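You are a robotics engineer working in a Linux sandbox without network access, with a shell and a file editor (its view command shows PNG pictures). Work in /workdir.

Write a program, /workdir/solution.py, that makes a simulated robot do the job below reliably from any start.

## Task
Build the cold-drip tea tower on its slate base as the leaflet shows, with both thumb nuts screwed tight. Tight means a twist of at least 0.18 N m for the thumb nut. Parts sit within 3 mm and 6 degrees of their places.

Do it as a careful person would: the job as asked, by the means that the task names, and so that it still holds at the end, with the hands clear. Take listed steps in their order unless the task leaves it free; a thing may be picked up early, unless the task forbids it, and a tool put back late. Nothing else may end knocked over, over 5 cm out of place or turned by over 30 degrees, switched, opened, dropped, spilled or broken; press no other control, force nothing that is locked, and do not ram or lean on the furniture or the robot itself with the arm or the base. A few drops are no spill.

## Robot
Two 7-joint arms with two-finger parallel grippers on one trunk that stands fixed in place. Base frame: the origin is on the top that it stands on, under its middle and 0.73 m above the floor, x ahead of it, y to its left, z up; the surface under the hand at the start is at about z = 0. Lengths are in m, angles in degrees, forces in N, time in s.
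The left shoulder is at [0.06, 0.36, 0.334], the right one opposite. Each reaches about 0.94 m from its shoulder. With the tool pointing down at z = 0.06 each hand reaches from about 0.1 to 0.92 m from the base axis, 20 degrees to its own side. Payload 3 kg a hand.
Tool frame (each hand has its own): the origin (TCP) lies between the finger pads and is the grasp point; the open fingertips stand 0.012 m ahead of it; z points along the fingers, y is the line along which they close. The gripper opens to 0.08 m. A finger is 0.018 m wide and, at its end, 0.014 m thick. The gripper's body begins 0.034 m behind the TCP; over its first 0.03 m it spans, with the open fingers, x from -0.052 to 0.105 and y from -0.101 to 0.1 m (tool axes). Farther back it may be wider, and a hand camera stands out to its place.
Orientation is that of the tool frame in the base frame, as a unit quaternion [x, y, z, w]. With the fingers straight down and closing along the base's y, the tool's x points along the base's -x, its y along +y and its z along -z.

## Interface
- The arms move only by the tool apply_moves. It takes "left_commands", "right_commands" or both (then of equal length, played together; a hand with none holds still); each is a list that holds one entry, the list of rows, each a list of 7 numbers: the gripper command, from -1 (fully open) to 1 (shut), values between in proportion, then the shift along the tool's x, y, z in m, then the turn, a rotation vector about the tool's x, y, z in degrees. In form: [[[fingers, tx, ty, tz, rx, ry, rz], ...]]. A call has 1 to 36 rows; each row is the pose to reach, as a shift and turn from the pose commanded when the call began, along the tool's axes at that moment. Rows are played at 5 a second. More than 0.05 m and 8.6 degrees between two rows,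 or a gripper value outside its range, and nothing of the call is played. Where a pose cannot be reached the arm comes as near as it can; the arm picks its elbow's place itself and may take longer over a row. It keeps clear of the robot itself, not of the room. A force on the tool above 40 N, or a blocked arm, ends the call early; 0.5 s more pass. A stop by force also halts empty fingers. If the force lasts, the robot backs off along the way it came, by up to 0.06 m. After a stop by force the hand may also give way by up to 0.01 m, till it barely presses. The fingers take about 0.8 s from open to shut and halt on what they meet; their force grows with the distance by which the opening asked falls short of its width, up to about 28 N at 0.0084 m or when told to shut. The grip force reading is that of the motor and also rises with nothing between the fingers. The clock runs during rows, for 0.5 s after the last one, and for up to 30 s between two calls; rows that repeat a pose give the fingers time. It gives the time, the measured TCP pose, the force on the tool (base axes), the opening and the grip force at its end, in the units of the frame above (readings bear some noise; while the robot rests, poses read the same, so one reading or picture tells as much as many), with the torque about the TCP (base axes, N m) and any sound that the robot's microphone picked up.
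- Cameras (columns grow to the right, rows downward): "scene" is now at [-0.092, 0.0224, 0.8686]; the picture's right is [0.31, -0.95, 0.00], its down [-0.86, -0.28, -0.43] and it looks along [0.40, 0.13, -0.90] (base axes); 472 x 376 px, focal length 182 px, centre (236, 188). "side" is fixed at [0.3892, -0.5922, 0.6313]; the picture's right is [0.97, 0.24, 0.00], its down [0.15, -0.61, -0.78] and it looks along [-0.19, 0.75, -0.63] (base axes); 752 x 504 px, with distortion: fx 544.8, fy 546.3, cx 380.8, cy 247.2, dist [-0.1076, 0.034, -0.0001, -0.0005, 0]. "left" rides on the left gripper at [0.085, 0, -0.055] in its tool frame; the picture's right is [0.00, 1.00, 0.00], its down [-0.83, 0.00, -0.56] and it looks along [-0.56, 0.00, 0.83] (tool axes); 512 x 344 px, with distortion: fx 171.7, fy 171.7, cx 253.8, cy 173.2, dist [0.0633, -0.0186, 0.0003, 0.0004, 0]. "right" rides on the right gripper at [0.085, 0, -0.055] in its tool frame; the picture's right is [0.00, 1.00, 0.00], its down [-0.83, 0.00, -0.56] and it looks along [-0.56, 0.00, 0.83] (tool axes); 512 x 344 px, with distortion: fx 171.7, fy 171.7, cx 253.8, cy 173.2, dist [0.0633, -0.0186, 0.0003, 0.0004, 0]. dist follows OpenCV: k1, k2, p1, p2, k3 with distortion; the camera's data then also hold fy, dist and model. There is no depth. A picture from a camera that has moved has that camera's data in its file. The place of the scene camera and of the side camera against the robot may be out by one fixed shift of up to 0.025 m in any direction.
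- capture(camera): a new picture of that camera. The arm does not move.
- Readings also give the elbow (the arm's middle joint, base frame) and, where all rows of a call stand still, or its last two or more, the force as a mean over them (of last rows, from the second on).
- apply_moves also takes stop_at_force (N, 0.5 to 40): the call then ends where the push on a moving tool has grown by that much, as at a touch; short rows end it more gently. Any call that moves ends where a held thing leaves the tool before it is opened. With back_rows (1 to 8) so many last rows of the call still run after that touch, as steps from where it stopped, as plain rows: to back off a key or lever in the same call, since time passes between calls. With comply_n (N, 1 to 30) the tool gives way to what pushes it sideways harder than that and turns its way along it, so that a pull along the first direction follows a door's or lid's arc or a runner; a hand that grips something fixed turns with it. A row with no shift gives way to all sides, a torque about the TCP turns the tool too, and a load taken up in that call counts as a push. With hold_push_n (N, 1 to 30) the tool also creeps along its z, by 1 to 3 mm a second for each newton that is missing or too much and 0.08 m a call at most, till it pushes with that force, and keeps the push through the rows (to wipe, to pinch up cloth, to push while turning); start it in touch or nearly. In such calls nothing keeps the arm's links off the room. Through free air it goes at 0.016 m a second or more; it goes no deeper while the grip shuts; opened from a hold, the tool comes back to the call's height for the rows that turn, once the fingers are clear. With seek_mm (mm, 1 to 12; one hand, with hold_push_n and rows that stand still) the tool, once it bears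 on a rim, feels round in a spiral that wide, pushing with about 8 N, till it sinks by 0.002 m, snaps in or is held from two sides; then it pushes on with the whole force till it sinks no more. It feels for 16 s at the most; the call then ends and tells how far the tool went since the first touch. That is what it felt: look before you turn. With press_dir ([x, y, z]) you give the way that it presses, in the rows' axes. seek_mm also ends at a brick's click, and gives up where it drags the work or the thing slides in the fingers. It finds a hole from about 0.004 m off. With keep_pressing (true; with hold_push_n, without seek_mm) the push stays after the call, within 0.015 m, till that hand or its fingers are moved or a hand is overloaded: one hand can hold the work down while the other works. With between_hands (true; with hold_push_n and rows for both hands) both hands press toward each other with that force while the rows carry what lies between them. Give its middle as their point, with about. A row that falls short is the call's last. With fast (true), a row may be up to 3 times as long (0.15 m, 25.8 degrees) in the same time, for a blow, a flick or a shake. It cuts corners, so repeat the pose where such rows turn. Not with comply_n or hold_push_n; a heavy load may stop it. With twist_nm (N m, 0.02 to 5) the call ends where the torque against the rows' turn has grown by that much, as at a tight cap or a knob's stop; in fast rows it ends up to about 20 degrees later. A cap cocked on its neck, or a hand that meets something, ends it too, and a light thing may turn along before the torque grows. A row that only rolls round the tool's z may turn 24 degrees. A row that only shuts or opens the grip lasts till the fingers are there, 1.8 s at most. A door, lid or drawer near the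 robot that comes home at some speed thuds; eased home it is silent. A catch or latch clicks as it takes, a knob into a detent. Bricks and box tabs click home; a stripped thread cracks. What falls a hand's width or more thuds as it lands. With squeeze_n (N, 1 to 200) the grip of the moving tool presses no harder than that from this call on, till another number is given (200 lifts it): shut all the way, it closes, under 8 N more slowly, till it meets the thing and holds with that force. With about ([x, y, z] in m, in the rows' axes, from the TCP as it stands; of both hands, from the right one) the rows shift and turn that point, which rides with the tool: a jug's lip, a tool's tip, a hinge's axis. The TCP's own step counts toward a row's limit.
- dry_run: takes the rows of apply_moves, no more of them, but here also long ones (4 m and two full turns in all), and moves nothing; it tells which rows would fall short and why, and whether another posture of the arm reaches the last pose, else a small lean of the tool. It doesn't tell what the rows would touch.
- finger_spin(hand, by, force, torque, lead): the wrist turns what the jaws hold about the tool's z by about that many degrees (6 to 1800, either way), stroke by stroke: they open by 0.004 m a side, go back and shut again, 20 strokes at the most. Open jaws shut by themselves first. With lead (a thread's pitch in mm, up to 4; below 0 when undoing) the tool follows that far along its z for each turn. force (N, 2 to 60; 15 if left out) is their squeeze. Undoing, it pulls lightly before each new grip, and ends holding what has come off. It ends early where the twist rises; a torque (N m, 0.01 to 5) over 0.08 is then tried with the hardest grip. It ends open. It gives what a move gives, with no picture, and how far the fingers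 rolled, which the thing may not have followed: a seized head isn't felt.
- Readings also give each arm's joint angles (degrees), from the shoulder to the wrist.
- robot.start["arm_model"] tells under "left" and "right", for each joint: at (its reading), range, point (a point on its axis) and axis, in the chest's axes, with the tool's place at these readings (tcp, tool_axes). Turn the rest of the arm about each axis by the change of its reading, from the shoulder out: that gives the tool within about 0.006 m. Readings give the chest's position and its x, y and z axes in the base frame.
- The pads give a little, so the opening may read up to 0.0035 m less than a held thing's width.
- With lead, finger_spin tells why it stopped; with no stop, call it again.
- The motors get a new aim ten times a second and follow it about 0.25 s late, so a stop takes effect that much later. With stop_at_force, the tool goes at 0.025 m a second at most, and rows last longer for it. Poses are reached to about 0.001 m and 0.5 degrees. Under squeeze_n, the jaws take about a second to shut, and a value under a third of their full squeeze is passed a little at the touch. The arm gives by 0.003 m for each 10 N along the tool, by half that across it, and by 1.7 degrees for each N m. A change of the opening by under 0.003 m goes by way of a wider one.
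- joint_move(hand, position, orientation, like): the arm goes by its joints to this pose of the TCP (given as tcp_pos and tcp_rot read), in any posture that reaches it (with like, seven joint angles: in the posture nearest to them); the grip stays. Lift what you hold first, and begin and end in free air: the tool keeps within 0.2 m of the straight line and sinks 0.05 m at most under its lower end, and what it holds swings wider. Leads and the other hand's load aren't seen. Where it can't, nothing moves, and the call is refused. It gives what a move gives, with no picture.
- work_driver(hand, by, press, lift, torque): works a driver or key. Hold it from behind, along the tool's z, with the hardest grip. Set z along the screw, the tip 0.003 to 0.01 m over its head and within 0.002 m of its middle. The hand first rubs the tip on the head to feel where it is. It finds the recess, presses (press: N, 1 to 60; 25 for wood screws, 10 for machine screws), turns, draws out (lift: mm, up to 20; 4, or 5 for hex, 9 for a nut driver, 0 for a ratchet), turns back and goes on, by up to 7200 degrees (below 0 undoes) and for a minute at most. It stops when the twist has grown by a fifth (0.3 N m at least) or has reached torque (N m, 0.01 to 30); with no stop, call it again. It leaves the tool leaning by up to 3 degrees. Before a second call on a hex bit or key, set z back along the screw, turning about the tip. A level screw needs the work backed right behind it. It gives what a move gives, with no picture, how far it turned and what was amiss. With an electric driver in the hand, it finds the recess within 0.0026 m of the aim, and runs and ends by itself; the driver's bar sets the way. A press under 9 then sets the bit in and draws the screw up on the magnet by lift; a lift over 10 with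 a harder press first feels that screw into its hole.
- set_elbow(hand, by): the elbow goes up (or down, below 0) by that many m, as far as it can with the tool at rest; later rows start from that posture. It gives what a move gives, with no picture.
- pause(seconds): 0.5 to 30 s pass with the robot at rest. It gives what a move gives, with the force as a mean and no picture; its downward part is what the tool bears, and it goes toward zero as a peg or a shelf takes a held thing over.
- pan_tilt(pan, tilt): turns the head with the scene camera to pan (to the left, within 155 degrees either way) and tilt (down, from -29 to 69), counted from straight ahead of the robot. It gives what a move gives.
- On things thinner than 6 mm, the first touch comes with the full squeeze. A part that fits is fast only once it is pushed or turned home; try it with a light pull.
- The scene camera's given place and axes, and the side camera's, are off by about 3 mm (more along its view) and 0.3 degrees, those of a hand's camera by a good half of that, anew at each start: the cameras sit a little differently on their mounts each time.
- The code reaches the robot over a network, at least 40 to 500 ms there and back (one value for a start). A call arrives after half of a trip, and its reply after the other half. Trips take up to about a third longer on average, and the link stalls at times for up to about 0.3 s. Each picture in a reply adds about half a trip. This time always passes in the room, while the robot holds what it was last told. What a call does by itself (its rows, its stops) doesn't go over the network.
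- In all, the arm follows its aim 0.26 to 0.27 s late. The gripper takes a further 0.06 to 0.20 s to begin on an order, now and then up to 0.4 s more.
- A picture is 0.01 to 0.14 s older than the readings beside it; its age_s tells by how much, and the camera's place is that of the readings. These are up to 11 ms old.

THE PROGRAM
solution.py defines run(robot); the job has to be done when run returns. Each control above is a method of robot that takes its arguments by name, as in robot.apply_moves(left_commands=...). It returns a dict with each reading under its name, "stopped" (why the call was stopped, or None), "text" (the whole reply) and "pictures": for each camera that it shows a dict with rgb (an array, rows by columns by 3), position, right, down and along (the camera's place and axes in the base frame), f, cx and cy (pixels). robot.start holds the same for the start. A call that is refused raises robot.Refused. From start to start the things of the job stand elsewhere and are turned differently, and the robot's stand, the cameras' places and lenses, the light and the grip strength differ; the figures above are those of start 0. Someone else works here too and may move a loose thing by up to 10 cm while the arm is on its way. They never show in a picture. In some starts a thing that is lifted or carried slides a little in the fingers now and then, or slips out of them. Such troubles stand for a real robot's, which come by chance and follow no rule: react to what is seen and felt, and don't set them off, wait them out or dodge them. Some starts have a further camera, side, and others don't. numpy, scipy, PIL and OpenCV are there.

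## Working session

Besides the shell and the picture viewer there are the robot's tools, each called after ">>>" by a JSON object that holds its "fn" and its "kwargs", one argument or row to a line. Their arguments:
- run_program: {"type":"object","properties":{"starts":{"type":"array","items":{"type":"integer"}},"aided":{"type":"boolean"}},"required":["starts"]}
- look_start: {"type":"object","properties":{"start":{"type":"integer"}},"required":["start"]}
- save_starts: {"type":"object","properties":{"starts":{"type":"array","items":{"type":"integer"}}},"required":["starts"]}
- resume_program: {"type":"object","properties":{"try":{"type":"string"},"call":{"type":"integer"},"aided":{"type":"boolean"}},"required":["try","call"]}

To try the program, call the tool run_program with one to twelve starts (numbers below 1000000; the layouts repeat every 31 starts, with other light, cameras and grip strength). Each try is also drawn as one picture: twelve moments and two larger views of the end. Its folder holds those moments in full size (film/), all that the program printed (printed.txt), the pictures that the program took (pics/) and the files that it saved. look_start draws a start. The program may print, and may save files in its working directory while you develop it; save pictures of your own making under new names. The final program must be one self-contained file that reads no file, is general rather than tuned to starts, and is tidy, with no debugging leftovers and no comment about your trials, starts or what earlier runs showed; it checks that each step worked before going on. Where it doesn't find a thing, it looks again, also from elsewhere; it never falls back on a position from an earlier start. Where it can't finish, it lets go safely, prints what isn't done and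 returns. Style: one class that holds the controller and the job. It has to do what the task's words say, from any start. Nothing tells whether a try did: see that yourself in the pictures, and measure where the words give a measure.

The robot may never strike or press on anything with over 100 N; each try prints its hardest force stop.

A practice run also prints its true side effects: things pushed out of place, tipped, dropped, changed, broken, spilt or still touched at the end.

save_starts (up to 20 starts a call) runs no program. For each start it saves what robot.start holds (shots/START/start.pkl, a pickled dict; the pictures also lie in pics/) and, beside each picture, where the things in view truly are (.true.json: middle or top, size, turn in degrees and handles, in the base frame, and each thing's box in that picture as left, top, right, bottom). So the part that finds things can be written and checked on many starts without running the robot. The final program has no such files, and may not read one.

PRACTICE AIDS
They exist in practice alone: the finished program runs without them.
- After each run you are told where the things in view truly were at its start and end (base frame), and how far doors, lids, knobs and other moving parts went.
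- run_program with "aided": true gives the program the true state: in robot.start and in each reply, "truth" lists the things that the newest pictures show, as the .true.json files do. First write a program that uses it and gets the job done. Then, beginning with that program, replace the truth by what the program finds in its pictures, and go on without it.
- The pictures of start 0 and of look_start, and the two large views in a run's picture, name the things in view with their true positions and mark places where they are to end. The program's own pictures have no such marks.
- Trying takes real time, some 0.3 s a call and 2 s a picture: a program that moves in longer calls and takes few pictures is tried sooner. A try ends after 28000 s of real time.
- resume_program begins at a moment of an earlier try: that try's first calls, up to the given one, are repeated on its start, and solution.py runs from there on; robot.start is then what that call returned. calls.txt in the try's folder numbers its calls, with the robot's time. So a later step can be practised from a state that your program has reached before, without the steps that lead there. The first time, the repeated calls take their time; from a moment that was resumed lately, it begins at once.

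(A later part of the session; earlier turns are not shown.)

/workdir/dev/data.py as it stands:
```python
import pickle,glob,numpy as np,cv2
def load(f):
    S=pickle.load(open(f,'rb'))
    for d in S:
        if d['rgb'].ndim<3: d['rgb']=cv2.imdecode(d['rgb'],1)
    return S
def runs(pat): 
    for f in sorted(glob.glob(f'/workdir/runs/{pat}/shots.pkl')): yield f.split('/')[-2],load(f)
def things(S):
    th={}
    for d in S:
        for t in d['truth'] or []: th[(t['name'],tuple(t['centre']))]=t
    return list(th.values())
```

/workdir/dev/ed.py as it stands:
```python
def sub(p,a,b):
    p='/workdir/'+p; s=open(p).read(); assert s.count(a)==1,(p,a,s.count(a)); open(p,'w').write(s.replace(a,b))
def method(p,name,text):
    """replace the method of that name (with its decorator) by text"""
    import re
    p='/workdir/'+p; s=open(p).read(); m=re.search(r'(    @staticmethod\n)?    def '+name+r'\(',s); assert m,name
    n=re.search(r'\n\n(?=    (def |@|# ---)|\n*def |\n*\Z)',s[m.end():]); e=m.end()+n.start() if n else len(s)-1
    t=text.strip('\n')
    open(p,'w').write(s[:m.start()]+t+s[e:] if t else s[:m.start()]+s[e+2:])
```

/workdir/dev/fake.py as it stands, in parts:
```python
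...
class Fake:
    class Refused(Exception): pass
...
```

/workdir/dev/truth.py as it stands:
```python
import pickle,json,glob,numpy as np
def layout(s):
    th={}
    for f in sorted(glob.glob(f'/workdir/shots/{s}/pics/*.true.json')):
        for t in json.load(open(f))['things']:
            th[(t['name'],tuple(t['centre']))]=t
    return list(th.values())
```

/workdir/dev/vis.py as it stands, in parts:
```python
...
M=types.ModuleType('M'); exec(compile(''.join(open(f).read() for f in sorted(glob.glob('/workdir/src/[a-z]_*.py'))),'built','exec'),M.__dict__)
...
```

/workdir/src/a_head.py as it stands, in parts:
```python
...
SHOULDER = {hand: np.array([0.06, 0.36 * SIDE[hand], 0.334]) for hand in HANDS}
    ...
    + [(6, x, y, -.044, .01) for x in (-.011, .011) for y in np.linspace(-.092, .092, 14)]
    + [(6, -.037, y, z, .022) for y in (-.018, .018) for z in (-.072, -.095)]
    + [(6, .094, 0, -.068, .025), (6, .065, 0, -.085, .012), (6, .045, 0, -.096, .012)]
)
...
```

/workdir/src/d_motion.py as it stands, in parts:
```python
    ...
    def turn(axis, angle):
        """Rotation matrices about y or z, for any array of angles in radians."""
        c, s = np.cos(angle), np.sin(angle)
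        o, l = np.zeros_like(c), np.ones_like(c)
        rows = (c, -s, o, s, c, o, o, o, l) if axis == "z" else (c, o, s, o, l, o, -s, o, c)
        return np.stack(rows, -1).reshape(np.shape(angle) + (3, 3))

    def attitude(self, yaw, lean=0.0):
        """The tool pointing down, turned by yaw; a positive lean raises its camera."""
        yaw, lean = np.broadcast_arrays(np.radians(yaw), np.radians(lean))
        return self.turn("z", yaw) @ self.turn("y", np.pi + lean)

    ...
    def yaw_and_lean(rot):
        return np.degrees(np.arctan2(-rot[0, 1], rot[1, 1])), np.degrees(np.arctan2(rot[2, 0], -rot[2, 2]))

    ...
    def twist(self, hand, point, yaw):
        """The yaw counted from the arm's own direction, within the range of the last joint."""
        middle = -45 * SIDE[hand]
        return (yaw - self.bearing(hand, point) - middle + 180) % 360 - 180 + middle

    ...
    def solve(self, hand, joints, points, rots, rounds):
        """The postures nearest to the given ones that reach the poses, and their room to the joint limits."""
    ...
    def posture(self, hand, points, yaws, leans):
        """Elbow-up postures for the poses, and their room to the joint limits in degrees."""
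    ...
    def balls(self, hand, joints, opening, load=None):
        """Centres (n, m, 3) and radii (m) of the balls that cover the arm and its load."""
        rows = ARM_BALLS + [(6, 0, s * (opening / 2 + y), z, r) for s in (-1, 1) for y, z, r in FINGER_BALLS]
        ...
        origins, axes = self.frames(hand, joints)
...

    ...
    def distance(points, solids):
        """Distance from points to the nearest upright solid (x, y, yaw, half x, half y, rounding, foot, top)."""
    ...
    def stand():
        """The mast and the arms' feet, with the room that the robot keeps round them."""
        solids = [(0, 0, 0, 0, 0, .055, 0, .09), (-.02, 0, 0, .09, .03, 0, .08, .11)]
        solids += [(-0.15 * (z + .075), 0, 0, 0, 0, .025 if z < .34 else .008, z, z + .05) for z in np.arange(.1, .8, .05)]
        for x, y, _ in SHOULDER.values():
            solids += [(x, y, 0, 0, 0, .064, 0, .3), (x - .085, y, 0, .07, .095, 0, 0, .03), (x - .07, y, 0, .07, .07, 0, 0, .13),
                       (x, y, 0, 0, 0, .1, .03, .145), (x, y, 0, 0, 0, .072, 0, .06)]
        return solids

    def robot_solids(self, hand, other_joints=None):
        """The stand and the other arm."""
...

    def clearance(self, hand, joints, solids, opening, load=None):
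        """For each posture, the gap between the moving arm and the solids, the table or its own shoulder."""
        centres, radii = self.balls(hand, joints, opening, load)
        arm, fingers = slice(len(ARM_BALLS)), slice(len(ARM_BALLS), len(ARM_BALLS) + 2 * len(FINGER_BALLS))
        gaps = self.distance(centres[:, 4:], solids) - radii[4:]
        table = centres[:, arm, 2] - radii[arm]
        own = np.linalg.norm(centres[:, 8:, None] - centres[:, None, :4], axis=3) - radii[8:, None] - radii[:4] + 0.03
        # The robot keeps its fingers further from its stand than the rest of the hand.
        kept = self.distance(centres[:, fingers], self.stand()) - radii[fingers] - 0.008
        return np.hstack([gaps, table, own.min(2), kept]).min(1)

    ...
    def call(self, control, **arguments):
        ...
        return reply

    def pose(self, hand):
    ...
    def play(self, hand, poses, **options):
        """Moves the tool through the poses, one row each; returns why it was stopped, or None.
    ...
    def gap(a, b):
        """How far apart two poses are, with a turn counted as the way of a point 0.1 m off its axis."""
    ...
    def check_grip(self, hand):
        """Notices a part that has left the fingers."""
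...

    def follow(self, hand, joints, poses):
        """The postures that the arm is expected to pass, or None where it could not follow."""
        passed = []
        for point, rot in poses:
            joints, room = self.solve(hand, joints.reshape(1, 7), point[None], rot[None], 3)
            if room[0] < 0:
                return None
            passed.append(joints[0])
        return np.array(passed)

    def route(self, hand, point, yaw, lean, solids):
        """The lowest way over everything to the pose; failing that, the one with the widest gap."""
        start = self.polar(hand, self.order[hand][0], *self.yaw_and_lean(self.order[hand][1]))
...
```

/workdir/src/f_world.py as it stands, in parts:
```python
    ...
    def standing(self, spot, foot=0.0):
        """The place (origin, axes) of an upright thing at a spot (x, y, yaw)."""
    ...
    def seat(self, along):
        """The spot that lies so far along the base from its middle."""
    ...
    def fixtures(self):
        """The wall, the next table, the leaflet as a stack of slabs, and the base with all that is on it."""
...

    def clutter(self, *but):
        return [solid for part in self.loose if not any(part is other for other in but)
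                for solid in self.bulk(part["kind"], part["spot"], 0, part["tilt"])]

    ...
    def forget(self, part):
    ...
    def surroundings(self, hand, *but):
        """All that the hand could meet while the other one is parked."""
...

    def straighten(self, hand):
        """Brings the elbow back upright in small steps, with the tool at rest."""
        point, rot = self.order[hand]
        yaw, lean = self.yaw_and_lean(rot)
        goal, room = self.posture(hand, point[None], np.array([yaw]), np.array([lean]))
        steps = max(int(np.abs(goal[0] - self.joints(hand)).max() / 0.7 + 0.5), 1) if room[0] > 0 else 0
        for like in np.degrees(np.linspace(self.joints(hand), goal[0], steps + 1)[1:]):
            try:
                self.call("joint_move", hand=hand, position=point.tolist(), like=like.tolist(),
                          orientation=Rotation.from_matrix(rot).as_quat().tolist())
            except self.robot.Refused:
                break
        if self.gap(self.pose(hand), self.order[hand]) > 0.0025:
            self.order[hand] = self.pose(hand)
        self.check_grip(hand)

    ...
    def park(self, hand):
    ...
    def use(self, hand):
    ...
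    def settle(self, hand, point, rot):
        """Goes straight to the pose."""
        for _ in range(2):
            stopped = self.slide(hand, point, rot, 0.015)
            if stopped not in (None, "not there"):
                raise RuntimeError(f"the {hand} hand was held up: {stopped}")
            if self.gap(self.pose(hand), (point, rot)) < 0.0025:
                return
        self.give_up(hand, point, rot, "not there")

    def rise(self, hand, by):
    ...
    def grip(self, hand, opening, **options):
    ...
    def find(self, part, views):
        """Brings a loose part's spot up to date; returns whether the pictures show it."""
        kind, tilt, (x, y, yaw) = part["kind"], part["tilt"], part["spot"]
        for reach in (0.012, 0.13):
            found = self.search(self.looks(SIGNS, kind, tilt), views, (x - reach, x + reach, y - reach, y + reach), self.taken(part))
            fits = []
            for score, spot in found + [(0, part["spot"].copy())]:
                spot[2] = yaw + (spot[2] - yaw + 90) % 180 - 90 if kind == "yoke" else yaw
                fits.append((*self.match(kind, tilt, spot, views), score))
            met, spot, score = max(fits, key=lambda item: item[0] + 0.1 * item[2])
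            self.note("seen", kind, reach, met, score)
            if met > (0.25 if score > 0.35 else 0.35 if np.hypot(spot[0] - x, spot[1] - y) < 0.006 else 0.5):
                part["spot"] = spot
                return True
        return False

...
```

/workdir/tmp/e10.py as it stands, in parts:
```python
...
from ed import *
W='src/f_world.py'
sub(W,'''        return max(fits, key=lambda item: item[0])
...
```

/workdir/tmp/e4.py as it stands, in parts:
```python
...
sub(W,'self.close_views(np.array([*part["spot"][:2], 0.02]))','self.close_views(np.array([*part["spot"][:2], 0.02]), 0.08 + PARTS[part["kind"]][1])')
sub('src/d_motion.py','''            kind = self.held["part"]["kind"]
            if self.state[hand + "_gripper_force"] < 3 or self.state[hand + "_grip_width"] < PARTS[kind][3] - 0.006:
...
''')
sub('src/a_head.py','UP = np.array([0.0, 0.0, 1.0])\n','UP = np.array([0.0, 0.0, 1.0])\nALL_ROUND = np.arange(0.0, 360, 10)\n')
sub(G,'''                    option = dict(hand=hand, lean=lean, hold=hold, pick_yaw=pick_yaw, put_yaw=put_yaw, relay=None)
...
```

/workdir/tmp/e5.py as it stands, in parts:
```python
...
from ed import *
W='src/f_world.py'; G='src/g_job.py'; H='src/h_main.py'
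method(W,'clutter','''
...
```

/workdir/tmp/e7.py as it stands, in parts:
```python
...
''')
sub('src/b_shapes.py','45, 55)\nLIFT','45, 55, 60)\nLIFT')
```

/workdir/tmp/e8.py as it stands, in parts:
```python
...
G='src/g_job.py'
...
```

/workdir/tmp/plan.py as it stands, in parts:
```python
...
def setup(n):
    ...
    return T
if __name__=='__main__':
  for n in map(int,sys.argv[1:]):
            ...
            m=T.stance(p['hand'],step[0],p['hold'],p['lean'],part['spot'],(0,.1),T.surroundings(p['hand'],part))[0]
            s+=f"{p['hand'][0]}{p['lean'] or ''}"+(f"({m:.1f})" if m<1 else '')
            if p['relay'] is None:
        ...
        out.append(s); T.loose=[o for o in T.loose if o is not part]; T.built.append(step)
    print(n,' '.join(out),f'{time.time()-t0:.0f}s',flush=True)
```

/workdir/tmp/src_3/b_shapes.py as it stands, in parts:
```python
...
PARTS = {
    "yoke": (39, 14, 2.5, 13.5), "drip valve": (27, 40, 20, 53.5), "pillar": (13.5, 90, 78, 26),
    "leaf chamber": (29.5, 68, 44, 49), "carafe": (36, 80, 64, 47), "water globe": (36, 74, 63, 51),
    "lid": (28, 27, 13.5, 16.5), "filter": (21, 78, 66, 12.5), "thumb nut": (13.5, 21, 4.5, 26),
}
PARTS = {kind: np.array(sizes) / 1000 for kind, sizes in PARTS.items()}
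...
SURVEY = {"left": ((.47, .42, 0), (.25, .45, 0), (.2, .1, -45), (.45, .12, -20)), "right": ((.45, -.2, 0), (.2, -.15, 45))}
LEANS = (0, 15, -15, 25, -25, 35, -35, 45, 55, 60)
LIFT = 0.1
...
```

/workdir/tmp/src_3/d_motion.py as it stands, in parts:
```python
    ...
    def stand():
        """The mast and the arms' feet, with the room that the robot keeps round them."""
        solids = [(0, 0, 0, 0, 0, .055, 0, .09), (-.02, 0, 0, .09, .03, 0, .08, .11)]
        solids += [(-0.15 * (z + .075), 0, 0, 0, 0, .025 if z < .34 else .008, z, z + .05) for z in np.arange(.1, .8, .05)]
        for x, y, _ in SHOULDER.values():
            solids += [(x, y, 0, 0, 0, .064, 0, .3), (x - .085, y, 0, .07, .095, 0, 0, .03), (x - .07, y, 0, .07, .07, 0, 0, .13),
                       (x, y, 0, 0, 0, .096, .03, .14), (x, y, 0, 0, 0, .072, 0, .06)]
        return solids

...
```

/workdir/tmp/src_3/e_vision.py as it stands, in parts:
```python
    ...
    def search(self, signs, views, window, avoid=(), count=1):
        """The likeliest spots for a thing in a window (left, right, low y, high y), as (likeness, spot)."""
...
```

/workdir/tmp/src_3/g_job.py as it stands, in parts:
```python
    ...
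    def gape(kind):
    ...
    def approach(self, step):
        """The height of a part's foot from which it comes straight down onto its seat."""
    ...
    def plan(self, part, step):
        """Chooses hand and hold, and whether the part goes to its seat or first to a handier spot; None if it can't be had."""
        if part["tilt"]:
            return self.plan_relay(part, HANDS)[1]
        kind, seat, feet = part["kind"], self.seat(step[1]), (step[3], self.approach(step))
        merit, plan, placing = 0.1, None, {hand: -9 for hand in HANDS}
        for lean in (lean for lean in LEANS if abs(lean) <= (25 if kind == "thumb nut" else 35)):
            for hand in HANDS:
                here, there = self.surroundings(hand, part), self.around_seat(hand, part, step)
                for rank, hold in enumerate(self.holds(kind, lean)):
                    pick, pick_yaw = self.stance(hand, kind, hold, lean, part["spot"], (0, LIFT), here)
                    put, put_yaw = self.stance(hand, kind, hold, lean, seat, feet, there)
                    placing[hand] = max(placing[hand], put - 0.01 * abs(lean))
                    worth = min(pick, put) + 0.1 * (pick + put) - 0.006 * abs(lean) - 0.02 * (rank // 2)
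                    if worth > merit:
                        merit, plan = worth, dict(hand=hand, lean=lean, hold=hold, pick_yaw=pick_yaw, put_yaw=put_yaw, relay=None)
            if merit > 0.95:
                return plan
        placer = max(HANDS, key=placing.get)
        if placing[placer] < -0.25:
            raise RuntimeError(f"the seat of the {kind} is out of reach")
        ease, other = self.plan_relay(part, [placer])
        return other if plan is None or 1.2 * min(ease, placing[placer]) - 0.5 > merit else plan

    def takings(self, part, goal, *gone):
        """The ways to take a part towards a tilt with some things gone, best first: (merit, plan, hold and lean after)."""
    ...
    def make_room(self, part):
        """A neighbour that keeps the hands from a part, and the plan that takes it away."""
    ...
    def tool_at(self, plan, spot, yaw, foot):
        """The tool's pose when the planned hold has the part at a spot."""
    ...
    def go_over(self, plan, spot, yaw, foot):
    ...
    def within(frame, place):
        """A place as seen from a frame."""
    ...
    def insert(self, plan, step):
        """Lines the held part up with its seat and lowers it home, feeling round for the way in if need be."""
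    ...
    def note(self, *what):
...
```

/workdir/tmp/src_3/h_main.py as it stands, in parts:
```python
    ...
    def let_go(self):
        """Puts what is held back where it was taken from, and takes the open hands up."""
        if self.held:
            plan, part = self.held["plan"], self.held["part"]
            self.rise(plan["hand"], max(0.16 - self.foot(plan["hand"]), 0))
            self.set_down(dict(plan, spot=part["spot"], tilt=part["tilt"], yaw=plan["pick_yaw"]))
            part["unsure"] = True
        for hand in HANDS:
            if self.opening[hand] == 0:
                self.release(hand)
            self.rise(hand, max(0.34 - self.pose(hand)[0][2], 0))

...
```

```bash
cd /workdir && python3 - <<'P'
import glob,re
for f in sorted(glob.glob('runs/0[23]*/log.txt')):
    L=open(f).read().split('\n')
    for i,l in enumerate(L):
        m=re.search(r'SEEN (.*) 0.012 (\S+) (\S+)',l)
        if m and (float(m[2])<.45 or float(m[3])<.4):
            nxt=[x for x in L[i+1:i+3] if 'FIND' in x or 'SEEN' in x]
            print(f[5:16],l[:5],m[1],m[2],m[3],'|',' '.join(x[12:110] for x in nxt))
P
```

```text
021_start0/  469  leaf chamber 0.4578 0.1463 | SEEN leaf chamber 0.13 0.4578 0.1467 FIND leaf chamber False moved [0.0, 0.0] err [1.5, 1.9] z [0.0, 0.068] tilt 0
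021_start1/  108  pillar 0.7634 0.3327 | FIND pillar True moved [-1.0, 1.6] err [-0.4, -0.5] z [0.0, 0.09] tilt 0
021_start1/  157  yoke 0.8186 0 | FIND yoke True moved [-0.3, -0.4] err [-0.4, -0.5] 0.3 z [0.0, 0.014] tilt 0
021_start1/  184  yoke 0.8119 0 | FIND yoke True moved [-0.2, 0.1] err [-0.5, 0.7] 0.4 z [0.0, 0.014] tilt 0
021_start10   43  carafe 1.0 0.1736 | FIND carafe True moved [2.0, 0.4] err [0.6, -0.7] z [0.0, 0.08] tilt 0
021_start10   48  carafe 0.9846 0.1727 | FIND carafe True moved [-0.2, 0.1] err [0.4, -0.6] z [0.0, 0.08] tilt 0
021_start10  135  pillar 0.8727 0.3976 | FIND pillar True moved [0.1, 0.5] err [-0.9, 0.9] z [0.0, 0.09] tilt 0
021_start10  224  thumb nut 0.813 0 | FIND thumb nut True moved [-0.7, 2.6] err [-1.8, 0.5] z [0.0, 0.021] tilt 0
021_start10  538  leaf chamber 0.4726 0.2906 | SEEN leaf chamber 0.13 0.4723 0.2949 FIND leaf chamber False moved [0.0, 0.0] err [2.0, -2.8] z [0.0, 0.068] tilt 0
021_start10  564  leaf chamber 0.0364 0.2125 | SEEN leaf chamber 0.13 0.5139 0.7373 FIND leaf chamber True moved [-47.6, -1.0] err [-0.4, 0.4] z [0.0, 0.068] tilt 0
021_start2/   44  carafe 0.9692 0.1739 | FIND carafe True moved [0.5, 3.9] err [0.2, 1.1] z [0.0, 0.08] tilt 0
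021_start2/   47  carafe 0.9538 0.1739 | FIND carafe True moved [-0.0, -0.2] err [0.1, 0.9] z [0.0, 0.08] tilt 0
021_start2/  133  pillar 0.8016 0.3923 | FIND pillar True moved [0.4, 0.0] err [0.8, -0.7] z [0.0, 0.09] tilt 0
021_start2/  719  thumb nut 0.3973 0.8696 | FIND thumb nut True moved [0.2, 1.6] err [0.3, 2.5] z [-0.006, 0.033] tilt 90
021_start3/   47  carafe 0.973 0.1739 | FIND carafe True moved [-0.3, 0.7] err [0.6, -0.1] z [0.0, 0.08] tilt 0
021_start3/   50  carafe 0.95 0.1772 | FIND carafe True moved [-0.2, 0.4] err [0.5, 0.3] z [0.0, 0.08] tilt 0
021_start3/  671  thumb nut 0.0 0.0348 | SEEN thumb nut 0.13 0.773 0.8696 FIND thumb nut True moved [26.7, -49.7] err [0.0, 1.0] z [0.0, 0.021] tilt 0
021_start4/  326  leaf chamber 0.0189 0.1019 | SEEN leaf chamber 0.13 0.4751 0.6808 FIND leaf chamber True moved [94.7, 22.6] err [-0.1, 0.3] z [0.0, 0.068] tilt 0
021_start5/   76  pillar 0.8241 0.2897 | FIND pillar True moved [0.6, -0.0] err [-0.2, -0.8] z [0.0, 0.09] tilt 0
021_start8/   48  carafe 0.0 0.0348 | SEEN carafe 0.13 0.914 0.2797 FIND carafe True moved [-71.3, -25.5] err [-0.7, -0.3] z [0.0, 0.08] tilt 0
021_start9/   49  carafe 0.0649 0.0609 | SEEN carafe 0.13 0.8354 0.8695 FIND carafe True moved [67.8, -17.3] err [-1.3, -0.7] z [0.0, 0.08] tilt 0
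024_start8/  145  carafe 0.746 0 | FIND carafe True moved [0.1, -0.0] err [1.0, -0.2] z [0.0, 0.08] tilt 0
027_start4/   35  carafe 0.6425 0 | FIND carafe True moved [-0.5, -0.0] err [0.6, -0.1] z [-0.004, 0.077] tilt 90
028_start8/   39  water globe 0.243 0 | SEEN water globe 0.13 0.243 0 FIND water globe False moved [0.0, 0.0] err [-1.5, -1.0] z [-0.016, 0.088] tilt 58
028_start8/   76  water globe 0.2212 0 | SEEN water globe 0.13 0.2212 0 FIND water globe False moved [0.0, 0.0] err [-1.3, -1.2] z [-0.016, 0.088] tilt 58
028_start8/  113  water globe 0.2438 0 | SEEN water globe 0.13 0.2438 0 FIND water globe False moved [0.0, 0.0] err [-1.3, -1.3] z [-0.016, 0.088] tilt 58
028_start8/  150  water globe 0.2855 0 | SEEN water globe 0.13 0.2855 0 FIND water globe False moved [0.0, 0.0] err [-1.3, -1.1] z [-0.016, 0.088] tilt 58
028_start8/  187  water globe 0.2547 0 | SEEN water globe 0.13 0.2547 0 FIND water globe False moved [0.0, 0.0] err [-1.5, -1.2] z [-0.016, 0.088] tilt 58
028_start8/  224  water globe 0.2733 0 | SEEN water globe 0.13 0.2733 0 FIND water globe False moved [0.0, 0.0] err [-1.3, -1.2] z [-0.016, 0.088] tilt 58
028_start8/  261  water globe 0.246 0 | SEEN water globe 0.13 0.246 0 FIND water globe False moved [0.0, 0.0] err [-1.6, -1.3] z [-0.016, 0.088] tilt 58
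028_start8/  357  carafe 0.2471 0 | SEEN carafe 0.13 0.2471 0 FIND carafe False moved [0.0, 0.0] err [-27.9, -63.4] z [-0.008, 0.08] tilt 90
028_start8/  391  carafe 0.2281 0 | SEEN carafe 0.13 0.2281 0 FIND carafe False moved [0.0, 0.0] err [-26.2, -63.9] z [-0.008, 0.08] tilt 90
028_start8/  425  carafe 0.199 0 | SEEN carafe 0.13 0.199 0 FIND carafe False moved [0.0, 0.0] err [-26.8, -63.7] z [-0.008, 0.08] tilt 90
028_start8/  459  carafe 0.16 0 | SEEN carafe 0.13 0.16 0 FIND carafe False moved [0.0, 0.0] err [-25.5, -65.5] z [-0.008, 0.08] tilt 90
028_start8/  493  carafe 0.2654 0 | SEEN carafe 0.13 0.2654 0 FIND carafe False moved [0.0, 0.0] err [-26.7, -64.1] z [-0.008, 0.08] tilt 90
028_start8/  527  carafe 0.2584 0 | SEEN carafe 0.13 0.2584 0 FIND carafe False moved [0.0, 0.0] err [-28.3, -63.2] z [-0.008, 0.08] tilt 90
028_start8/  561  carafe 0.1991 0 | SEEN carafe 0.13 0.1991 0 FIND carafe False moved [0.0, 0.0] err [-27.6, -63.6] z [-0.008, 0.08] tilt 90
029_start8/   39  water globe 0.777 0 | FIND water globe True moved [-0.0, 0.1] err [-0.4, -1.3] z [-0.016, 0.088] tilt 58
029_start8/   70  carafe 0.607 0 | FIND carafe True moved [0.6, 1.3] err [-0.7, 0.6] z [-0.008, 0.08] tilt 90
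030_start37   59  carafe 0.0788 0.0892 | SEEN carafe 0.13 0.0285 0.493 FIND carafe False moved [0.0, 0.0] err [-94.3, -26.5] z [0.0, 0.08] tilt 0
030_start38  312  leaf chamber 0.4118 0.4202 | FIND leaf chamber True moved [-0.0, -0.1] err [0.3, -0.5] z [0.0, 0.068] tilt 0
030_start39   77  pillar 0.7758 0.3467 | FIND pillar True moved [-0.2, 0.3] err [0.1, -0.5] z [0.0, 0.09] tilt 0
030_start41   51  carafe 0.9966 0.1726 | FIND carafe True moved [-1.9, -0.9] err [-0.1, -0.5] z [0.0, 0.08] tilt 0
030_start41   53  carafe 1.0 0.1724 | FIND carafe True moved [-0.1, 0.1] err [-0.2, -0.3] z [0.0, 0.08] tilt 0
030_start41  398  leaf chamber 0.4967 0.3342 | FIND leaf chamber True moved [-1.8, -0.9] err [0.3, -0.1] z [0.0, 0.068] tilt 0
030_start41  400  leaf chamber 0.3292 0.3342 | SEEN leaf chamber 0.13 0.3231 0.3196 FIND leaf chamber False moved [0.0, 0.0] err [0.3, -0.1] z [0.0, 0.068] tilt 0
030_start41  530  leaf chamber 0.4363 0.3599 | FIND leaf chamber True moved [1.4, -0.7] err [0.4, -0.2] z [0.0, 0.068] tilt 0
030_start41  532  leaf chamber 0.2891 0.3338 | SEEN leaf chamber 0.13 0.2877 0.3282 FIND leaf chamber False moved [0.0, 0.0] err [0.4, -0.2] z [0.0, 0.068] tilt 0
030_start41  598  leaf chamber 0.47 0.2932 | FIND leaf chamber True moved [1.7, -0.3] err [0.7, 0.0] z [0.0, 0.068] tilt 0
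030_start41  600  leaf chamber 0.3684 0.3541 | FIND leaf chamber True moved [-0.3, -0.3] err [0.5, -0.2] z [0.0, 0.068] tilt 0
030_start52  301  thumb nut 0.0228 0 | SEEN thumb nut 0.13 0.0655 0.312 FIND thumb nut False moved [0.0, 0.0] err [473.0, 625.3] z [0.124, 0.145] tilt 0
030_start53   50  carafe 1.0 0.1739 | FIND carafe True moved [-0.1, -2.2] err [-1.1, -0.1] z [0.0, 0.08] tilt 0
030_start53   52  carafe 1.0 0.3151 | FIND carafe True moved [0.0, -0.1] err [-1.1, -0.2] z [0.0, 0.08] tilt 0
030_start53  236  pillar 0.7305 0.3867 | FIND pillar True moved [0.2, -0.1] err [0.9, 0.5] z [0.0, 0.09] tilt 0
030_start53  238  pillar 0.4273 0 | FIND pillar True moved [-0.2, -0.0] err [0.7, 0.4] z [0.0, 0.09] tilt 0
030_start53  309  pillar 0.0791 0.5376 | SEEN pillar 0.13 0.1618 0.8696 FIND pillar False moved [0.0, 0.0] err [34.7, -10.3] z [-0.005, 0.032] tilt 90
030_start53  679  leaf chamber 0.4928 0.2253 | FIND leaf chamber True moved [-0.3, -1.2] err [-1.0, 0.3] z [0.0, 0.068] tilt 0
030_start53  681  leaf chamber 0.4964 0.3525 | FIND leaf chamber True moved [-0.2, -0.1] err [-1.2, 0.2] z [0.0, 0.068] tilt 0
030_start58   52  carafe 0.9733 0.1721 | FIND carafe True moved [-1.1, 0.7] err [-0.5, -0.4] z [0.0, 0.08] tilt 0
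030_start58   54  carafe 1.0 0.2054 | FIND carafe True moved [-0.4, -0.4] err [-0.8, -0.8] z [0.0, 0.08] tilt 0
030_start59   53  carafe 0.9538 0.3054 | FIND carafe True moved [1.6, -0.4] err [-0.6, 1.5] z [0.0, 0.08] tilt 0
030_start59   55  carafe 0.9692 0.309 | FIND carafe True moved [-0.1, -0.2] err [-0.7, 1.3] z [0.0, 0.08] tilt 0
030_start60  133  yoke 0.8784 0 | FIND yoke True moved [-0.0, 0.1] err [-0.7, -0.8] 0.6 z [0.0, 0.014] tilt 0
```

```bash
cd /workdir && python3 - <<'P'
import sys; sys.path.insert(0,'dev')
from ed import *
sub('src/a_head.py',"    + [(6, -.037, y, z, .022) for y in (-.018, .018) for z in (-.072, -.095)]\n",
 "    + [(6, x, y, z, r) for y in (-.018, .018) for x, z, r in ((-.043, -.052, .0115), (-.037, -.072, .022), (-.037, -.095, .022))]\n")
sub('src/d_motion.py',"""        # The robot keeps its fingers further from its stand than the rest of the hand.
        kept = self.distance(centres[:, fingers], self.stand()) - radii[fingers] - 0.008
""","""        # The robot keeps its fingers further from its stand than the rest of the hand.
        kept = 0.5 * (self.distance(centres[:, fingers], self.stand()) - radii[fingers])
""")
sub('src/b_shapes.py',"LEANS = (0, 15, -15, 25, -25, 35, -35, 45, 55, 60)","LEANS = (0, 15, -15, 25, -25, 35, -35, 45, 50, 55, 60)")
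method('src/d_motion.py','follow','''
    def follow(self, hand, joints, poses):
        """The postures that the arm is expected to pass, or None where it could not follow."""
        passed, least = [], None
        for point, rot in poses:
            joints, room = self.solve(hand, joints.reshape(1, 7), point[None], rot[None], 3)
            least = np.clip(room[0] - 3, -60, 0) if least is None else least
            if room[0] < least:
                return None
            passed.append(joints[0])
        return np.array(passed)
''')
method('src/f_world.py','travel','''
    def leg(self, hand, point, yaw, lean):
        """Tries to get to the pose over the top of anything that may stand on the table; returns whether it did."""
        ceiling = 0.14 if self.base is None else 0.08
        solids = self.robot_solids(hand) + self.fixtures() + [(.3, .1, 0, .45, .6, 0, 0, ceiling)]
        way = self.route(hand, point, yaw, lean, solids)
        stopped = self.play(hand, way + way[-1:] * 2) if way else "not there"
        self.note("leg", point, yaw, lean, way and len(way), stopped)
        if stopped not in (None, "not there"):
            raise RuntimeError(f"the {hand} hand was held up: {stopped}")
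        if not stopped:
            self.order[hand] = way[-1]
        self.straighten(hand)
        return not stopped

    def come_out(self, hand, point, yaw, lean):
        """Goes to a free place high over the table, on the side of a pose that is hard to get to or away from."""
        bearing = np.clip(self.bearing(hand, point), -55, 55)
        yaw, lean = bearing + self.twist(hand, point, yaw), np.clip(lean, 0, 35)
        point = SHOULDER[hand] + self.turn("z", np.radians(bearing)) @ (0.42, 0, 0.09)
        if not self.leg(hand, point, yaw, lean):
            # From above the tower, the robot may be left to find the way by its joints.
            self.rise(hand, max(0.42 - self.pose(hand)[0][2], 0))
            if self.pose(hand)[0][2] > self.top() + 0.06 + 0.08 * bool(self.held):
                self.swing(hand, point, self.attitude(yaw, lean), self.posture(hand, point[None], np.array([yaw]), np.array([lean]))[0][0])
                self.order[hand] = self.pose(hand)

    def travel(self, hand, point, yaw, lean=0.0):
        """Goes to the pose, by a detour if need be."""
        start = self.order[hand][0], *self.yaw_and_lean(self.order[hand][1])
        for detour in (None, None, start, (point, yaw, lean)):
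            if detour:
                self.come_out(hand, *detour)
            if self.leg(hand, point, yaw, lean):
                return
        self.give_up(hand, point, self.attitude(yaw, lean))
''')
method('src/f_world.py','give_up','''
    def give_up(self, hand, point, rot):
        """Keeps later plans away from a pose that the hand could not get to."""
        self.barred.append((hand, point, rot))
        raise RuntimeError(f"the {hand} hand did not get through")

    def swing(self, hand, point, rot, joints):
        """Moves by the joints to a pose in a posture; returns whether the robot could."""
        try:
            self.call("joint_move", hand=hand, position=point.tolist(), like=np.degrees(joints).tolist(),
                      orientation=Rotation.from_matrix(rot).as_quat().tolist())
        except self.robot.Refused:
            return False
        self.check_grip(hand)
        return True
''')
method('src/f_world.py','straighten','''
    def straighten(self, hand):
        """Brings the elbow back upright in small steps, with the tool at rest."""
        point, rot = self.order[hand]
        yaw, lean = self.yaw_and_lean(rot)
        goal, room = self.posture(hand, point[None], np.array([yaw]), np.array([lean]))
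        steps = max(int(np.abs(goal[0] - self.joints(hand)).max() / 0.7 + 0.5), 1) if room[0] > 0 else 0
        for joints in np.linspace(self.joints(hand), goal[0], steps + 1)[1:]:
            if not self.swing(hand, point, rot, joints):
                break
        if self.gap(self.pose(hand), self.order[hand]) > 0.0025:
            self.order[hand] = self.pose(hand)
''')
sub('src/f_world.py','self.give_up(hand, point, rot, "not there")','self.give_up(hand, point, rot)')
sub('src/f_world.py','''    def clutter(self''','''    def top(self):
        """The height of the tallest thing that is known to be near the robot."""
        return max([0.14] + [foot + PARTS[kind][1] for kind, *_, foot in self.built])

    def clutter(self''')
sub('src/f_world.py',"0.35 if np.hypot(spot[0] - x, spot[1] - y) < 0.006","0.28 if np.hypot(spot[0] - x, spot[1] - y) < 0.006")
sub('src/h_main.py',"self.rise(hand, max(0.34 - self.pose(hand)[0][2], 0))","self.rise(hand, np.clip(0.34 - self.pose(hand)[0][2], 0, 0.12))")
P
python3 - <<'P'
import pickle,glob
z=[]
for f in glob.glob('/workdir/shots/*/start.pkl'):
    s=pickle.load(open(f,'rb')); z+=[s['left_tcp_pos'],s['right_tcp_pos']]
import numpy as np; z=np.array(z); print(len(z),z.min(0),z.max(0))
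P
cat dev/fake.py | head -60
```

```text
62 [ 0.3487 -0.4989  0.2407] [0.6945 0.525  0.3528]
"""kinematic stand-in for offline planner checks"""
import pickle,numpy as np,sys
sys.path.insert(0,'/workdir/dev')
from scipy.spatial.transform import Rotation
from truth import layout
class Fake:
    class Refused(Exception): pass
    def __init__(s,n,T):
        s.start=pickle.load(open(f'/workdir/shots/{n}/start.pkl','rb')); s.start['truth']=layout(n); s.st=dict(s.start); s.k=T(s); s.calls=0
    def apply_moves(s,**a):
        s.calls+=1
        for h in('left','right'):
            if h+'_commands' not in a: continue
            rows=np.array(a[h+'_commands'][0]); assert len(rows)<=36
            p=np.array(s.st[h+'_tcp_pos']);R=Rotation.from_quat(s.st[h+'_tcp_rot']).as_matrix(); q=np.radians(s.st[h+'_joint angles'])[None]
            lp,lR=p,R
            for r in rows:
                P=p+R@r[1:4];Q=R@Rotation.from_rotvec(r[4:],degrees=True).as_matrix()
                assert np.linalg.norm(P-lp)<=0.0501 and np.degrees(Rotation.from_matrix(lR.T@Q).magnitude())<=8.6,(P-lp,np.degrees(Rotation.from_matrix(lR.T@Q).magnitude()))
                lp,lR=P,Q; q,room=s.k.solve(h,q,P[None],Q[None],3)
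                if room[0]<0: print('FAKE: short',h,P,room,np.degrees(q).round())
            s.st.update({h+'_tcp_pos':P.tolist(),h+'_tcp_rot':Rotation.from_matrix(Q).as_quat().tolist(),h+'_joint angles':np.degrees(q[0]).tolist(),h+'_grip_width':0.04*(1-rows[-1,0])}); s.st['t']+=0.2*len(rows)+0.8
        return s.st
    def capture(s,camera): return s.st
    def pause(s,seconds): return s.st
    def set_elbow(s,hand,by):
        p=np.array([s.st[hand+'_tcp_pos']]);R=Rotation.from_quat(s.st[hand+'_tcp_rot']).as_matrix(); y,l=s.k.yaw_and_lean(R)
        s.st[hand+'_joint angles']=np.degrees(s.k.posture(hand,p,np.array([y]),np.array([l]))[0][0]).tolist(); return s.st
    def finger_spin(s,**a): return dict(s.st,stopped='x',text='')
```

```bash
cd /workdir && cat > tmp/kin.py <<'E'
import sys; sys.path[:0]=['dev','tmp']
from vis import *
from fake import Fake
from plan import setup
from scipy.spatial.transform import Rotation
class F(Fake):
    def apply_moves(s,**a):
        r=super().apply_moves(**a); r['stopped']=None; return r
    def joint_move(s,hand,position,like,orientation):
        R=Rotation.from_quat(orientation).as_matrix(); q,room=s.k.solve(hand,np.radians(like)[None],np.array([position]),R[None],10)
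        if room[0]<-80: raise s.Refused()
        if np.linalg.norm(np.subtract(position,s.st[hand+'_tcp_pos']))>.01: print('  JOINT ESCAPE',end='')
        s.st.update({hand+'_tcp_pos':position,hand+'_tcp_rot':orientation,hand+'_joint angles':np.degrees(q[0]).tolist()}); return s.st
class K(M.TeaTower):
    def check_grip(s,h): pass
    def note(s,w,*a):
        if w=='leg' and a[-1]: print(f' noway({np.round(a[0]*1000)} {a[1]:.0f} {a[2]:.0f})',end='')
def carry(T,part,plan,to):
    h=plan['hand']; k=part['kind']; T.use(h); T.opening[h]=T.gape(k); T.go_over(plan,part['spot'],plan['pick_yaw'],M.LIFT)
    T.settle(h,*T.tool_at(plan,part['spot'],plan['pick_yaw'],0)); T.grip(h,M.PARTS[k][3])
    o,ax=T.within(T.pose(h),T.standing(part['spot'])); r,H=M.PARTS[k][:2]
    T.load[h]=[(*(o+ax@(x*r,y*r,z)),.3*r) for z in np.linspace(.3*r,H-.3*r,3) for x,y in((.7,0),(-.7,0),(0,.7),(0,-.7))]
    T.rise(h,M.LIFT); to(); T.load[h]=None
def job(n,mod=None):
    T0=setup(n); T=K(F(n,M.TeaTower)); T.base,T.leaflet,T.loose=T0.base,T0.leaflet,T0.loose
    if mod: mod(T)
    t0=time.time(); print(n,end=' ')
    for h in M.HANDS: T.rise(h,max(.34-T.pose(h)[0][2],0))
    for step in M.STEPS:
        ps=[p for p in T.loose if p['kind']==step[0]]
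        if not ps: T.built.append(step); continue
        part=min(ps,key=lambda p:np.linalg.norm(p['spot'][:2]-T.seat(step[1])[:2])); print(' '+step[0].split()[-1][:4]+':',end='')
        for _ in range(5):
          try:
            p=T.plan(part,step); it=part
            if p is None: it,p=T.make_room(part); print('room',end='')
            print(f"{p['hand'][0]}{p['lean'] or ''}",end='')
            if p['relay']:
                r=p['relay']; carry(T,it,p,lambda:T.go_over(r,r['spot'],r['yaw'],M.LIFT)); it['spot']=r['spot']; print('>',end='')
            else: carry(T,part,p,lambda:T.go_over(p,T.seat(step[1]),p['put_yaw'],T.approach(step))); break
          except RuntimeError as e: print(' ERR',e,end=' '); T.load={h:None for h in M.HANDS}
        T.forget(part); T.built.append(step)
    for h in M.HANDS: T.park(h)
    print(f' {time.time()-t0:.0f}s',flush=True)
if __name__=='__main__':
    for n in map(int,sys.argv[1:]): job(n)
E
(OMP_NUM_THREADS=1 python3 tmp/kin.py 24 30 6 10 21 7 22 > tmp/p1.txt 2>&1 &  OMP_NUM_THREADS=1 python3 tmp/kin.py 26 27 28 0 20 23 12 > tmp/p2.txt 2>&1; wait); cat tmp/p1.txt tmp/p2.txt | cut -c1-400
```

```text
24  cara:r pill:r pill:r yoke:r nut:l25 nut: ERR the thumb nut is out of reach  ERR the thumb nut is out of reach  ERR the thumb nut is out of reach  ERR the thumb nut is out of reach  ERR the thumb nut is out of reach  cham:r-25 filt:r valv:l glob:r lid:l 19s
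30  cara:r-15 pill:r15 pill:r yoke:r nut: ERR the thumb nut is out of reach  ERR the thumb nut is out of reach  ERR the thumb nut is out of reach  ERR the thumb nut is out of reach  ERR the thumb nut is out of reach  nut:l cham:l45>r filt:r valv:l15 glob:r lid:r 21s
6  cara:r pill:r pill:l yoke:r nut:l nut:l-25 cham:r-15 filt:l valv:r15 glob:l lid:l-25 22s
10  cara:l60>r pill:l pill:r25 yoke:r nut:r nut:r cham:l50 noway([-12. 197. 159.] 220 50) noway([-12. 197. 159.] 220 50) noway([-12. 197. 159.] 220 50) noway([-12. 197. 159.] 220 50) ERR the left hand did not get through l60 noway([-12. 197. 158.] 200 60) noway([-12. 197. 158.] 200 60) noway([-12. 197. 158.] 200 60) noway([-12. 197. 158.] 200 60) ERR the left hand did not get through l45>r filt:l1
21  cara:r pill:l15 pill:r yoke:r nut:l nut:r15 cham:r filt:l valv:l-25 glob:l lid:l 16s
7  cara:l pill:r pill:l15 yoke:r nut:r nut:l15 cham:l60>l filt:l valv:l glob:l lid:l-25 18s
22  cara:l45>r pill:r15 pill:r yoke:r nut:l50>r nut:l15 cham:l60>r filt:l15 valv:r glob:r lid:l15 22s
26  cara:r pill:l55>r pill:r yoke:l nut:r-25 nut:l-25 cham:r filt:r valv:l glob:r lid:r 26s
27  cara:l45>r pill:r pill:l55>r yoke:l35 nut:l25 nut:r cham:l35 filt:r valv:r15 glob:r lid:r15 19s
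28  pill:r pill:r yoke:l nut:r nut:l cham:l15 filt:r15 valv:r glob:r lid:r 7s
0  cara:l-15 pill:r pill:r yoke:r nut:r nut:l cham:l60>r filt:r15 valv:r glob:r lid:r 10s
20  cara:r pill:r pill:l60>r yoke:l nut:r nut:r cham:r-15 filt:l15 valv:l25 glob:r lid:r 16s
23  cara:r-35>l pill:l pill:r yoke:r nut:r15 nut:r cham:l15 filt:l-35 valv:l glob:l lid:r 17s
12  cara:r pill:l pill:l-25 yoke:r nut:r15 nut:r cham:r filt:r valv:l glob:r lid:l 12s
```

```bash
cd /workdir && cat > tmp/why.py <<'E'
import sys; sys.path[:0]=['dev','tmp']
from vis import *
from plan import setup
def why(T,part,n=7):
    k=part['kind']
    for m,p,_ in sorted(T.takings(part,part['tilt']),key=lambda w:-w[0])[:n]:
        h=p['hand']; S=T.surroundings(h,part); out=[]
        for foot in (0,.033,.067,.1):
            pt,R=T.tool_at(p,part['spot'],p['pick_yaw'],foot); q,room=T.posture(h,pt[None],np.array([p['pick_yaw']+part['spot'][2]]),np.array([float(p['lean'])]))
            c,r=T.balls(h,q,T.gape(k)); c=c[0]; G=np.array([T.distance(c[4:],[s])-r[4:] for s in S]); i,j=np.unravel_index(G.argmin(),G.shape); A=len(M.ARM_BALLS)
            out.append(f"g{G.min()*1000:.0f}(s{i}b{j+4}) t{(c[:A,2]-r[:A]).min()*1000:.0f} f{(T.distance(c[A:],T.stand())-r[A:]).min()*1000:.0f} rm{room[0]:.0f} c{T.clearance(h,q,S,T.gape(k))[0]*1000:.0f}")
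        print(f"{m:.2f} {h[0]} {p['lean']} {p['pick_yaw']}",' | '.join(out),np.degrees(q[0]).round())
if __name__=='__main__':
  for n in (24,30):
    T=setup(n); T.loose=[p for p in T.loose if p['kind'] not in('carafe','pillar','yoke')]
    part=min([p for p in T.loose if p['kind']=='thumb nut'],key=lambda p:np.hypot(p['spot'][0]-.06,p['spot'][1]-.36)); print(part,len(M.ARM_BALLS)); why(T,part)
E
OMP_NUM_THREADS=1 python3 tmp/why.py
```

```text
{'kind': 'thumb nut', 'spot': array([0.18, 0.39, 0.  ]), 'tilt': 0, 'unsure': False} 68
-0.09 l 55 20.0 g-1(s19b65) t2 f16 rm10 c-1 | g8(s19b65) t35 f12 rm8 c6 | g12(s19b68) t69 f12 rm6 c6 | g12(s19b68) t102 f12 rm5 c6 [-18.  -5.  -0. 169.   1.  71.   1.]
-0.27 r 55 340.0 g-2(s19b65) t2 f4 rm19 c-2 | g-4(s19b68) t35 f-4 rm23 c-4 | g-4(s19b68) t69 f-4 rm26 c-4 | g-4(s19b68) t102 f-4 rm28 c-4 [60. 59. 16. 68. 47. 64. 63.]
-0.30 r 60 340.0 g5(s19b69) t-4 f5 rm17 c-4 | g-4(s19b68) t29 f-4 rm21 c-4 | g-4(s19b68) t63 f-4 rm25 c-4 | g-4(s19b68) t96 f-4 rm27 c-4 [59. 61. 17. 67. 50. 67. 61.]
-0.30 l 60 20.0 g9(s19b65) t-4 f16 rm14 c-4 | g12(s19b68) t29 f12 rm11 c6 | g12(s19b68) t63 f12 rm9 c6 | g12(s19b68) t96 f12 rm8 c6 [-18.   0.  -0. 166.   1.  74.   0.]
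-0.58 r 50 330.0 g-9(s19b65) t8 f-1 rm32 c-9 | g-8(s19b68) t41 f-8 rm35 c-8 | g-8(s19b68) t75 f-8 rm37 c-8 | g-8(s19b68) t108 f-8 rm39 c-8 [60. 53. 18. 79. 48. 50. 68.]
-0.58 l 50 330.0 g-9(s19b65) t8 f-1 rm5 c-9 | g-8(s19b72) t41 f-8 rm2 c-8 | g-8(s19b72) t75 f-8 rm0 c-8 | g-8(s19b72) t108 f-8 rm0 c-8 [ 60. -23. -62. 174. -37.  75.   8.]
-0.97 l 45 70.0 g-14(s19b45) t14 f-7 rm1 c-14 | g-14(s19b45) t47 f-11 rm0 c-14 | g-14(s19b45) t81 f-11 rm0 c-14 | g-11(s19b68) t114 f-11 rm0 c-11 [-104.  -65.   86.  174.   64.  106.  -26.]
{'kind': 'thumb nut', 'spot': array([ 0.06,  0.23, -0.  ]), 'tilt': 0, 'unsure': False} 68
0.04 l 55 230.0 g1(s17b44) t2 f6 rm10 c1 | g4(s19b72) t35 f4 rm7 c2 | g4(s19b72) t69 f4 rm5 c2 | g4(s19b72) t102 f4 rm4 c2 [107.  -6.   5. 170. -16.  70.  -6.]
-0.08 l 50 240.0 g-1(s19b65) t8 f10 rm7 c-1 | g2(s3b12) t41 f9 rm5 c2 | g3(s4b12) t75 f9 rm3 c3 | g4(s4b12) t108 f9 rm2 c4 [103. -10.   3. 172. -11.  67.  -5.]
-0.16 r -25 110.0 g-2(s19b59) t16 f17 rm23 c-2 | g-2(s19b59) t49 f14 rm26 c-2 | g-0(s19b59) t83 f14 rm30 c-0 | g9(s6b9) t116 f14 rm35 c7 [ 73.  24.  20. 133.  27.   2. -47.]
-0.25 r -35 120.0 g-4(s70b65) t-4 f13 rm15 c-4 | g6(s19b59) t29 f8 rm18 c4 | g8(s19b68) t63 f8 rm22 c4 | g8(s19b68) t96 f8 rm28 c4 [ 47.  33.  49. 130.  60.  -5. -96.]
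-0.30 l 60 230.0 g-0(s1b12) t-4 f6 rm13 c-4 | g4(s19b72) t29 f4 rm11 c2 | g4(s19b72) t63 f4 rm8 c2 | g4(s19b72) t96 f4 rm7 c2 [107.  -1.   5. 167. -16.  73.  -4.]
-0.30 r 50 320.0 g-4(s71b12) t8 f4 rm41 c-4 | g-1(s19b72) t41 f-1 rm50 c-1 | g-1(s19b72) t75 f-1 rm51 c-1 | g-1(s19b72) t108 f-1 rm49 c-1 [ 56.  27.  30. 125.  86.  29.  42.]
-0.31 r 45 320.0 g-5(s19b65) t14 f3 rm38 c-5 | g-4(s19b58) t47 f-1 rm45 c-4 | g-4(s19b58) t81 f-1 rm50 c-4 | g-1(s19b72) t114 f-1 rm49 c-1 [ 58.  27.  30. 125.  79.  24.  50.]
```

```bash
cd /workdir && python3 - <<'P'
import sys; sys.path.insert(0,'dev')
from ed import *
sub('src/d_motion.py',"(x, y, 0, 0, 0, .1, .03, .145)","(x, y, 0, 0, 0, .096, .03, .14)")
sub('src/a_head.py',"(6, .094, 0, -.068, .025)","(6, .094, 0, -.068, .022)")
P
cat > tmp/why2.py <<'E'
import sys; sys.path[:0]=['dev','tmp']
from why import *
M.LEANS=(0,15,-15,-20,-25,-28,-31,25,35,45,48,50,52,55)
M.ALL_ROUND=np.arange(0.,360,5)
for n in (24,30):
    T=setup(n); T.loose=[p for p in T.loose if p['kind'] not in('carafe','pillar','yoke')]
    part=min([p for p in T.loose if p['kind']=='thumb nut'],key=lambda p:np.hypot(p['spot'][0]-.06,p['spot'][1]-.36)); why(T,part,8)
print(list(enumerate(np.round(T.robot_solids('right'),3).tolist()))[16:26])
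E
OMP_NUM_THREADS=1 python3 tmp/why2.py
```

```text
0.12 l 55 15.0 g6(s19b65) t2 f21 rm10 c2 | g17(s19b65) t35 f18 rm8 c9 | g18(s19b72) t69 f18 rm6 c9 | g18(s19b72) t102 f18 rm5 c9 [-16.  -5.   0. 169.  -0.  71.  -0.]
0.07 r 55 345.0 g5(s19b65) t2 f9 rm11 c2 | g2(s19b68) t35 f2 rm16 c1 | g2(s19b68) t69 f2 rm19 c1 | g2(s19b68) t102 f2 rm22 c1 [61. 62. 15. 62. 45. 71. 63.]
0.00 l 52 350.0 g0(s19b65) t6 f11 rm7 c0 | g5(s19b72) t39 f5 rm5 c2 | g5(s19b72) t73 f5 rm3 c2 | g5(s19b72) t106 f5 rm2 c2 [ -5.  -9.   3. 172. -10.  69.  -4.]
0.00 r 52 340.0 g0(s19b65) t6 f7 rm21 c0 | g0(s19b68) t39 f0 rm24 c0 | g0(s19b68) t73 f0 rm27 c0 | g0(s19b68) t106 f0 rm29 c0 [61. 58. 15. 69. 45. 63. 65.]
-0.15 r 50 335.0 g-2(s19b65) t8 f5 rm27 c-2 | g-2(s19b68) t41 f-2 rm30 c-2 | g-2(s19b68) t75 f-2 rm33 c-2 | g-2(s19b68) t108 f-2 rm34 c-2 [61. 55. 16. 74. 46. 56. 67.]
-0.21 l 50 345.0 g-3(s19b65) t8 f9 rm6 c-3 | g2(s19b72) t41 f2 rm3 c1 | g2(s19b72) t75 f2 rm1 c1 | g2(s19b72) t108 f2 rm0 c1 [ -2. -11.   2. 174. -12.  67.  -5.]
-0.29 l 48 330.0 g-4(s19b65) t11 f2 rm4 c-4 | g-4(s19b72) t44 f-4 rm0 c-4 | g-4(s19b72) t78 f-4 rm0 c-4 | g-4(s19b72) t111 f-4 rm0 c-4 [ 65. -34. -72. 174. -45.  81.  15.]
-0.34 r 48 335.0 g-5(s19b65) t11 f4 rm27 c-5 | g-2(s27b10) t44 f-2 rm31 c-2 | g-3(s27b10) t78 f-2 rm33 c-3 | g-2(s19b68) t111 f-2 rm35 c-2 [62. 55. 16. 75. 44. 55. 68.]
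0.47 r -31 115.0 g7(s19b59) t7 f19 rm17 c7 | g7(s19b59) t40 f15 rm20 c7 | g11(s19b59) t74 f15 rm24 c7 | g15(s19b68) t107 f15 rm29 c7 [ 56.  28.  38. 132.  42.  -4. -71.]
0.33 r -28 110.0 g5(s19b59) t13 f21 rm19 c5 | g5(s19b59) t46 f17 rm22 c5 | g9(s19b59) t80 f17 rm26 c9 | g12(s6b9) t113 f17 rm30 c9 [ 66.  25.  28. 133.  30.  -3. -52.]
0.30 l 52 285.0 g5(s1b12) t6 f22 rm9 c5 | g19(s19b68) t39 f19 rm7 c9 | g19(s19b68) t73 f19 rm5 c9 | g19(s19b68) t106 f19 rm4 c9 [ 84.  -7.  -2. 170.   7.  69.   3.]
0.18 l 50 280.0 g4(s1b12) t8 f24 rm8 c4 | g17(s19b65) t41 f21 rm6 c11 | g21(s19b68) t75 f21 rm4 c11 | g21(s19b68) t108 f21 rm3 c11 [ 87.  -9.  -1. 171.   4.  68.   2.]
0.11 r -25 110.0 g2(s19b59) t19 f21 rm23 c2 | g2(s19b59) t52 f18 rm26 c2 | g6(s19b59) t86 f18 rm30 c6 | g9(s6b9) t119 f18 rm35 c9 [ 73.  24.  20. 133.  27.   2. -47.]
0.05 l 48 265.0 g1(s19b65) t11 f22 rm7 c1 | g14(s19b65) t44 f26 rm5 c13 | g25(s4b12) t78 f26 rm3 c13 | g26(s19b72) t111 f26 rm2 c13 [ 93. -11.   0. 172.  -1.  67.  -1.]
0.04 l 55 230.0 g1(s17b44) t2 f6 rm10 c1 | g8(s19b72) t35 f8 rm7 c4 | g8(s19b72) t69 f8 rm5 c4 | g8(s19b72) t102 f8 rm4 c4 [107.  -6.   5. 170. -16.  70.  -6.]
0.01 r 48 320.0 g0(s70b12) t11 f8 rm40 c0 | g2(s19b58) t44 f3 rm48 c2 | g2(s19b58) t78 f3 rm51 c2 | g3(s19b72) t111 f3 rm49 c2 [ 57.  27.  30. 125.  83.  27.  45.]
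[(16, [0.06, 0.36, 0.0, 0.0, 0.0, 0.064, 0.0, 0.3]), (17, [-0.025, 0.36, 0.0, 0.07, 0.095, 0.0, 0.0, 0.03]), (18, [-0.01, 0.36, 0.0, 0.07, 0.07, 0.0, 0.0, 0.13]), (19, [0.06, 0.36, 0.0, 0.0, 0.0, 0.096, 0.03, 0.14]), (20, [0.06, 0.36, 0.0, 0.0, 0.0, 0.072, 0.0, 0.06]), (21, [0.06, -0.36, 0.0, 0.0, 0.0, 0.064, 0.0, 0.3]), (22, [-0.025, -0.36, 0.0, 0.07, 0.095, 0.0, 0.0, 0.03]), (23, [-0.01, -0.36, 0.0, 0.07, 0.07, 0.0, 0.0, 0.13]), (24, [0.06, -0.36, 0.0, 0.0, 0.0, 0.096, 0.03, 0.14]), (25, [0.06, -0.36, 0.0, 0.0, 0.0, 0.072, 0.0, 0.06])]
```

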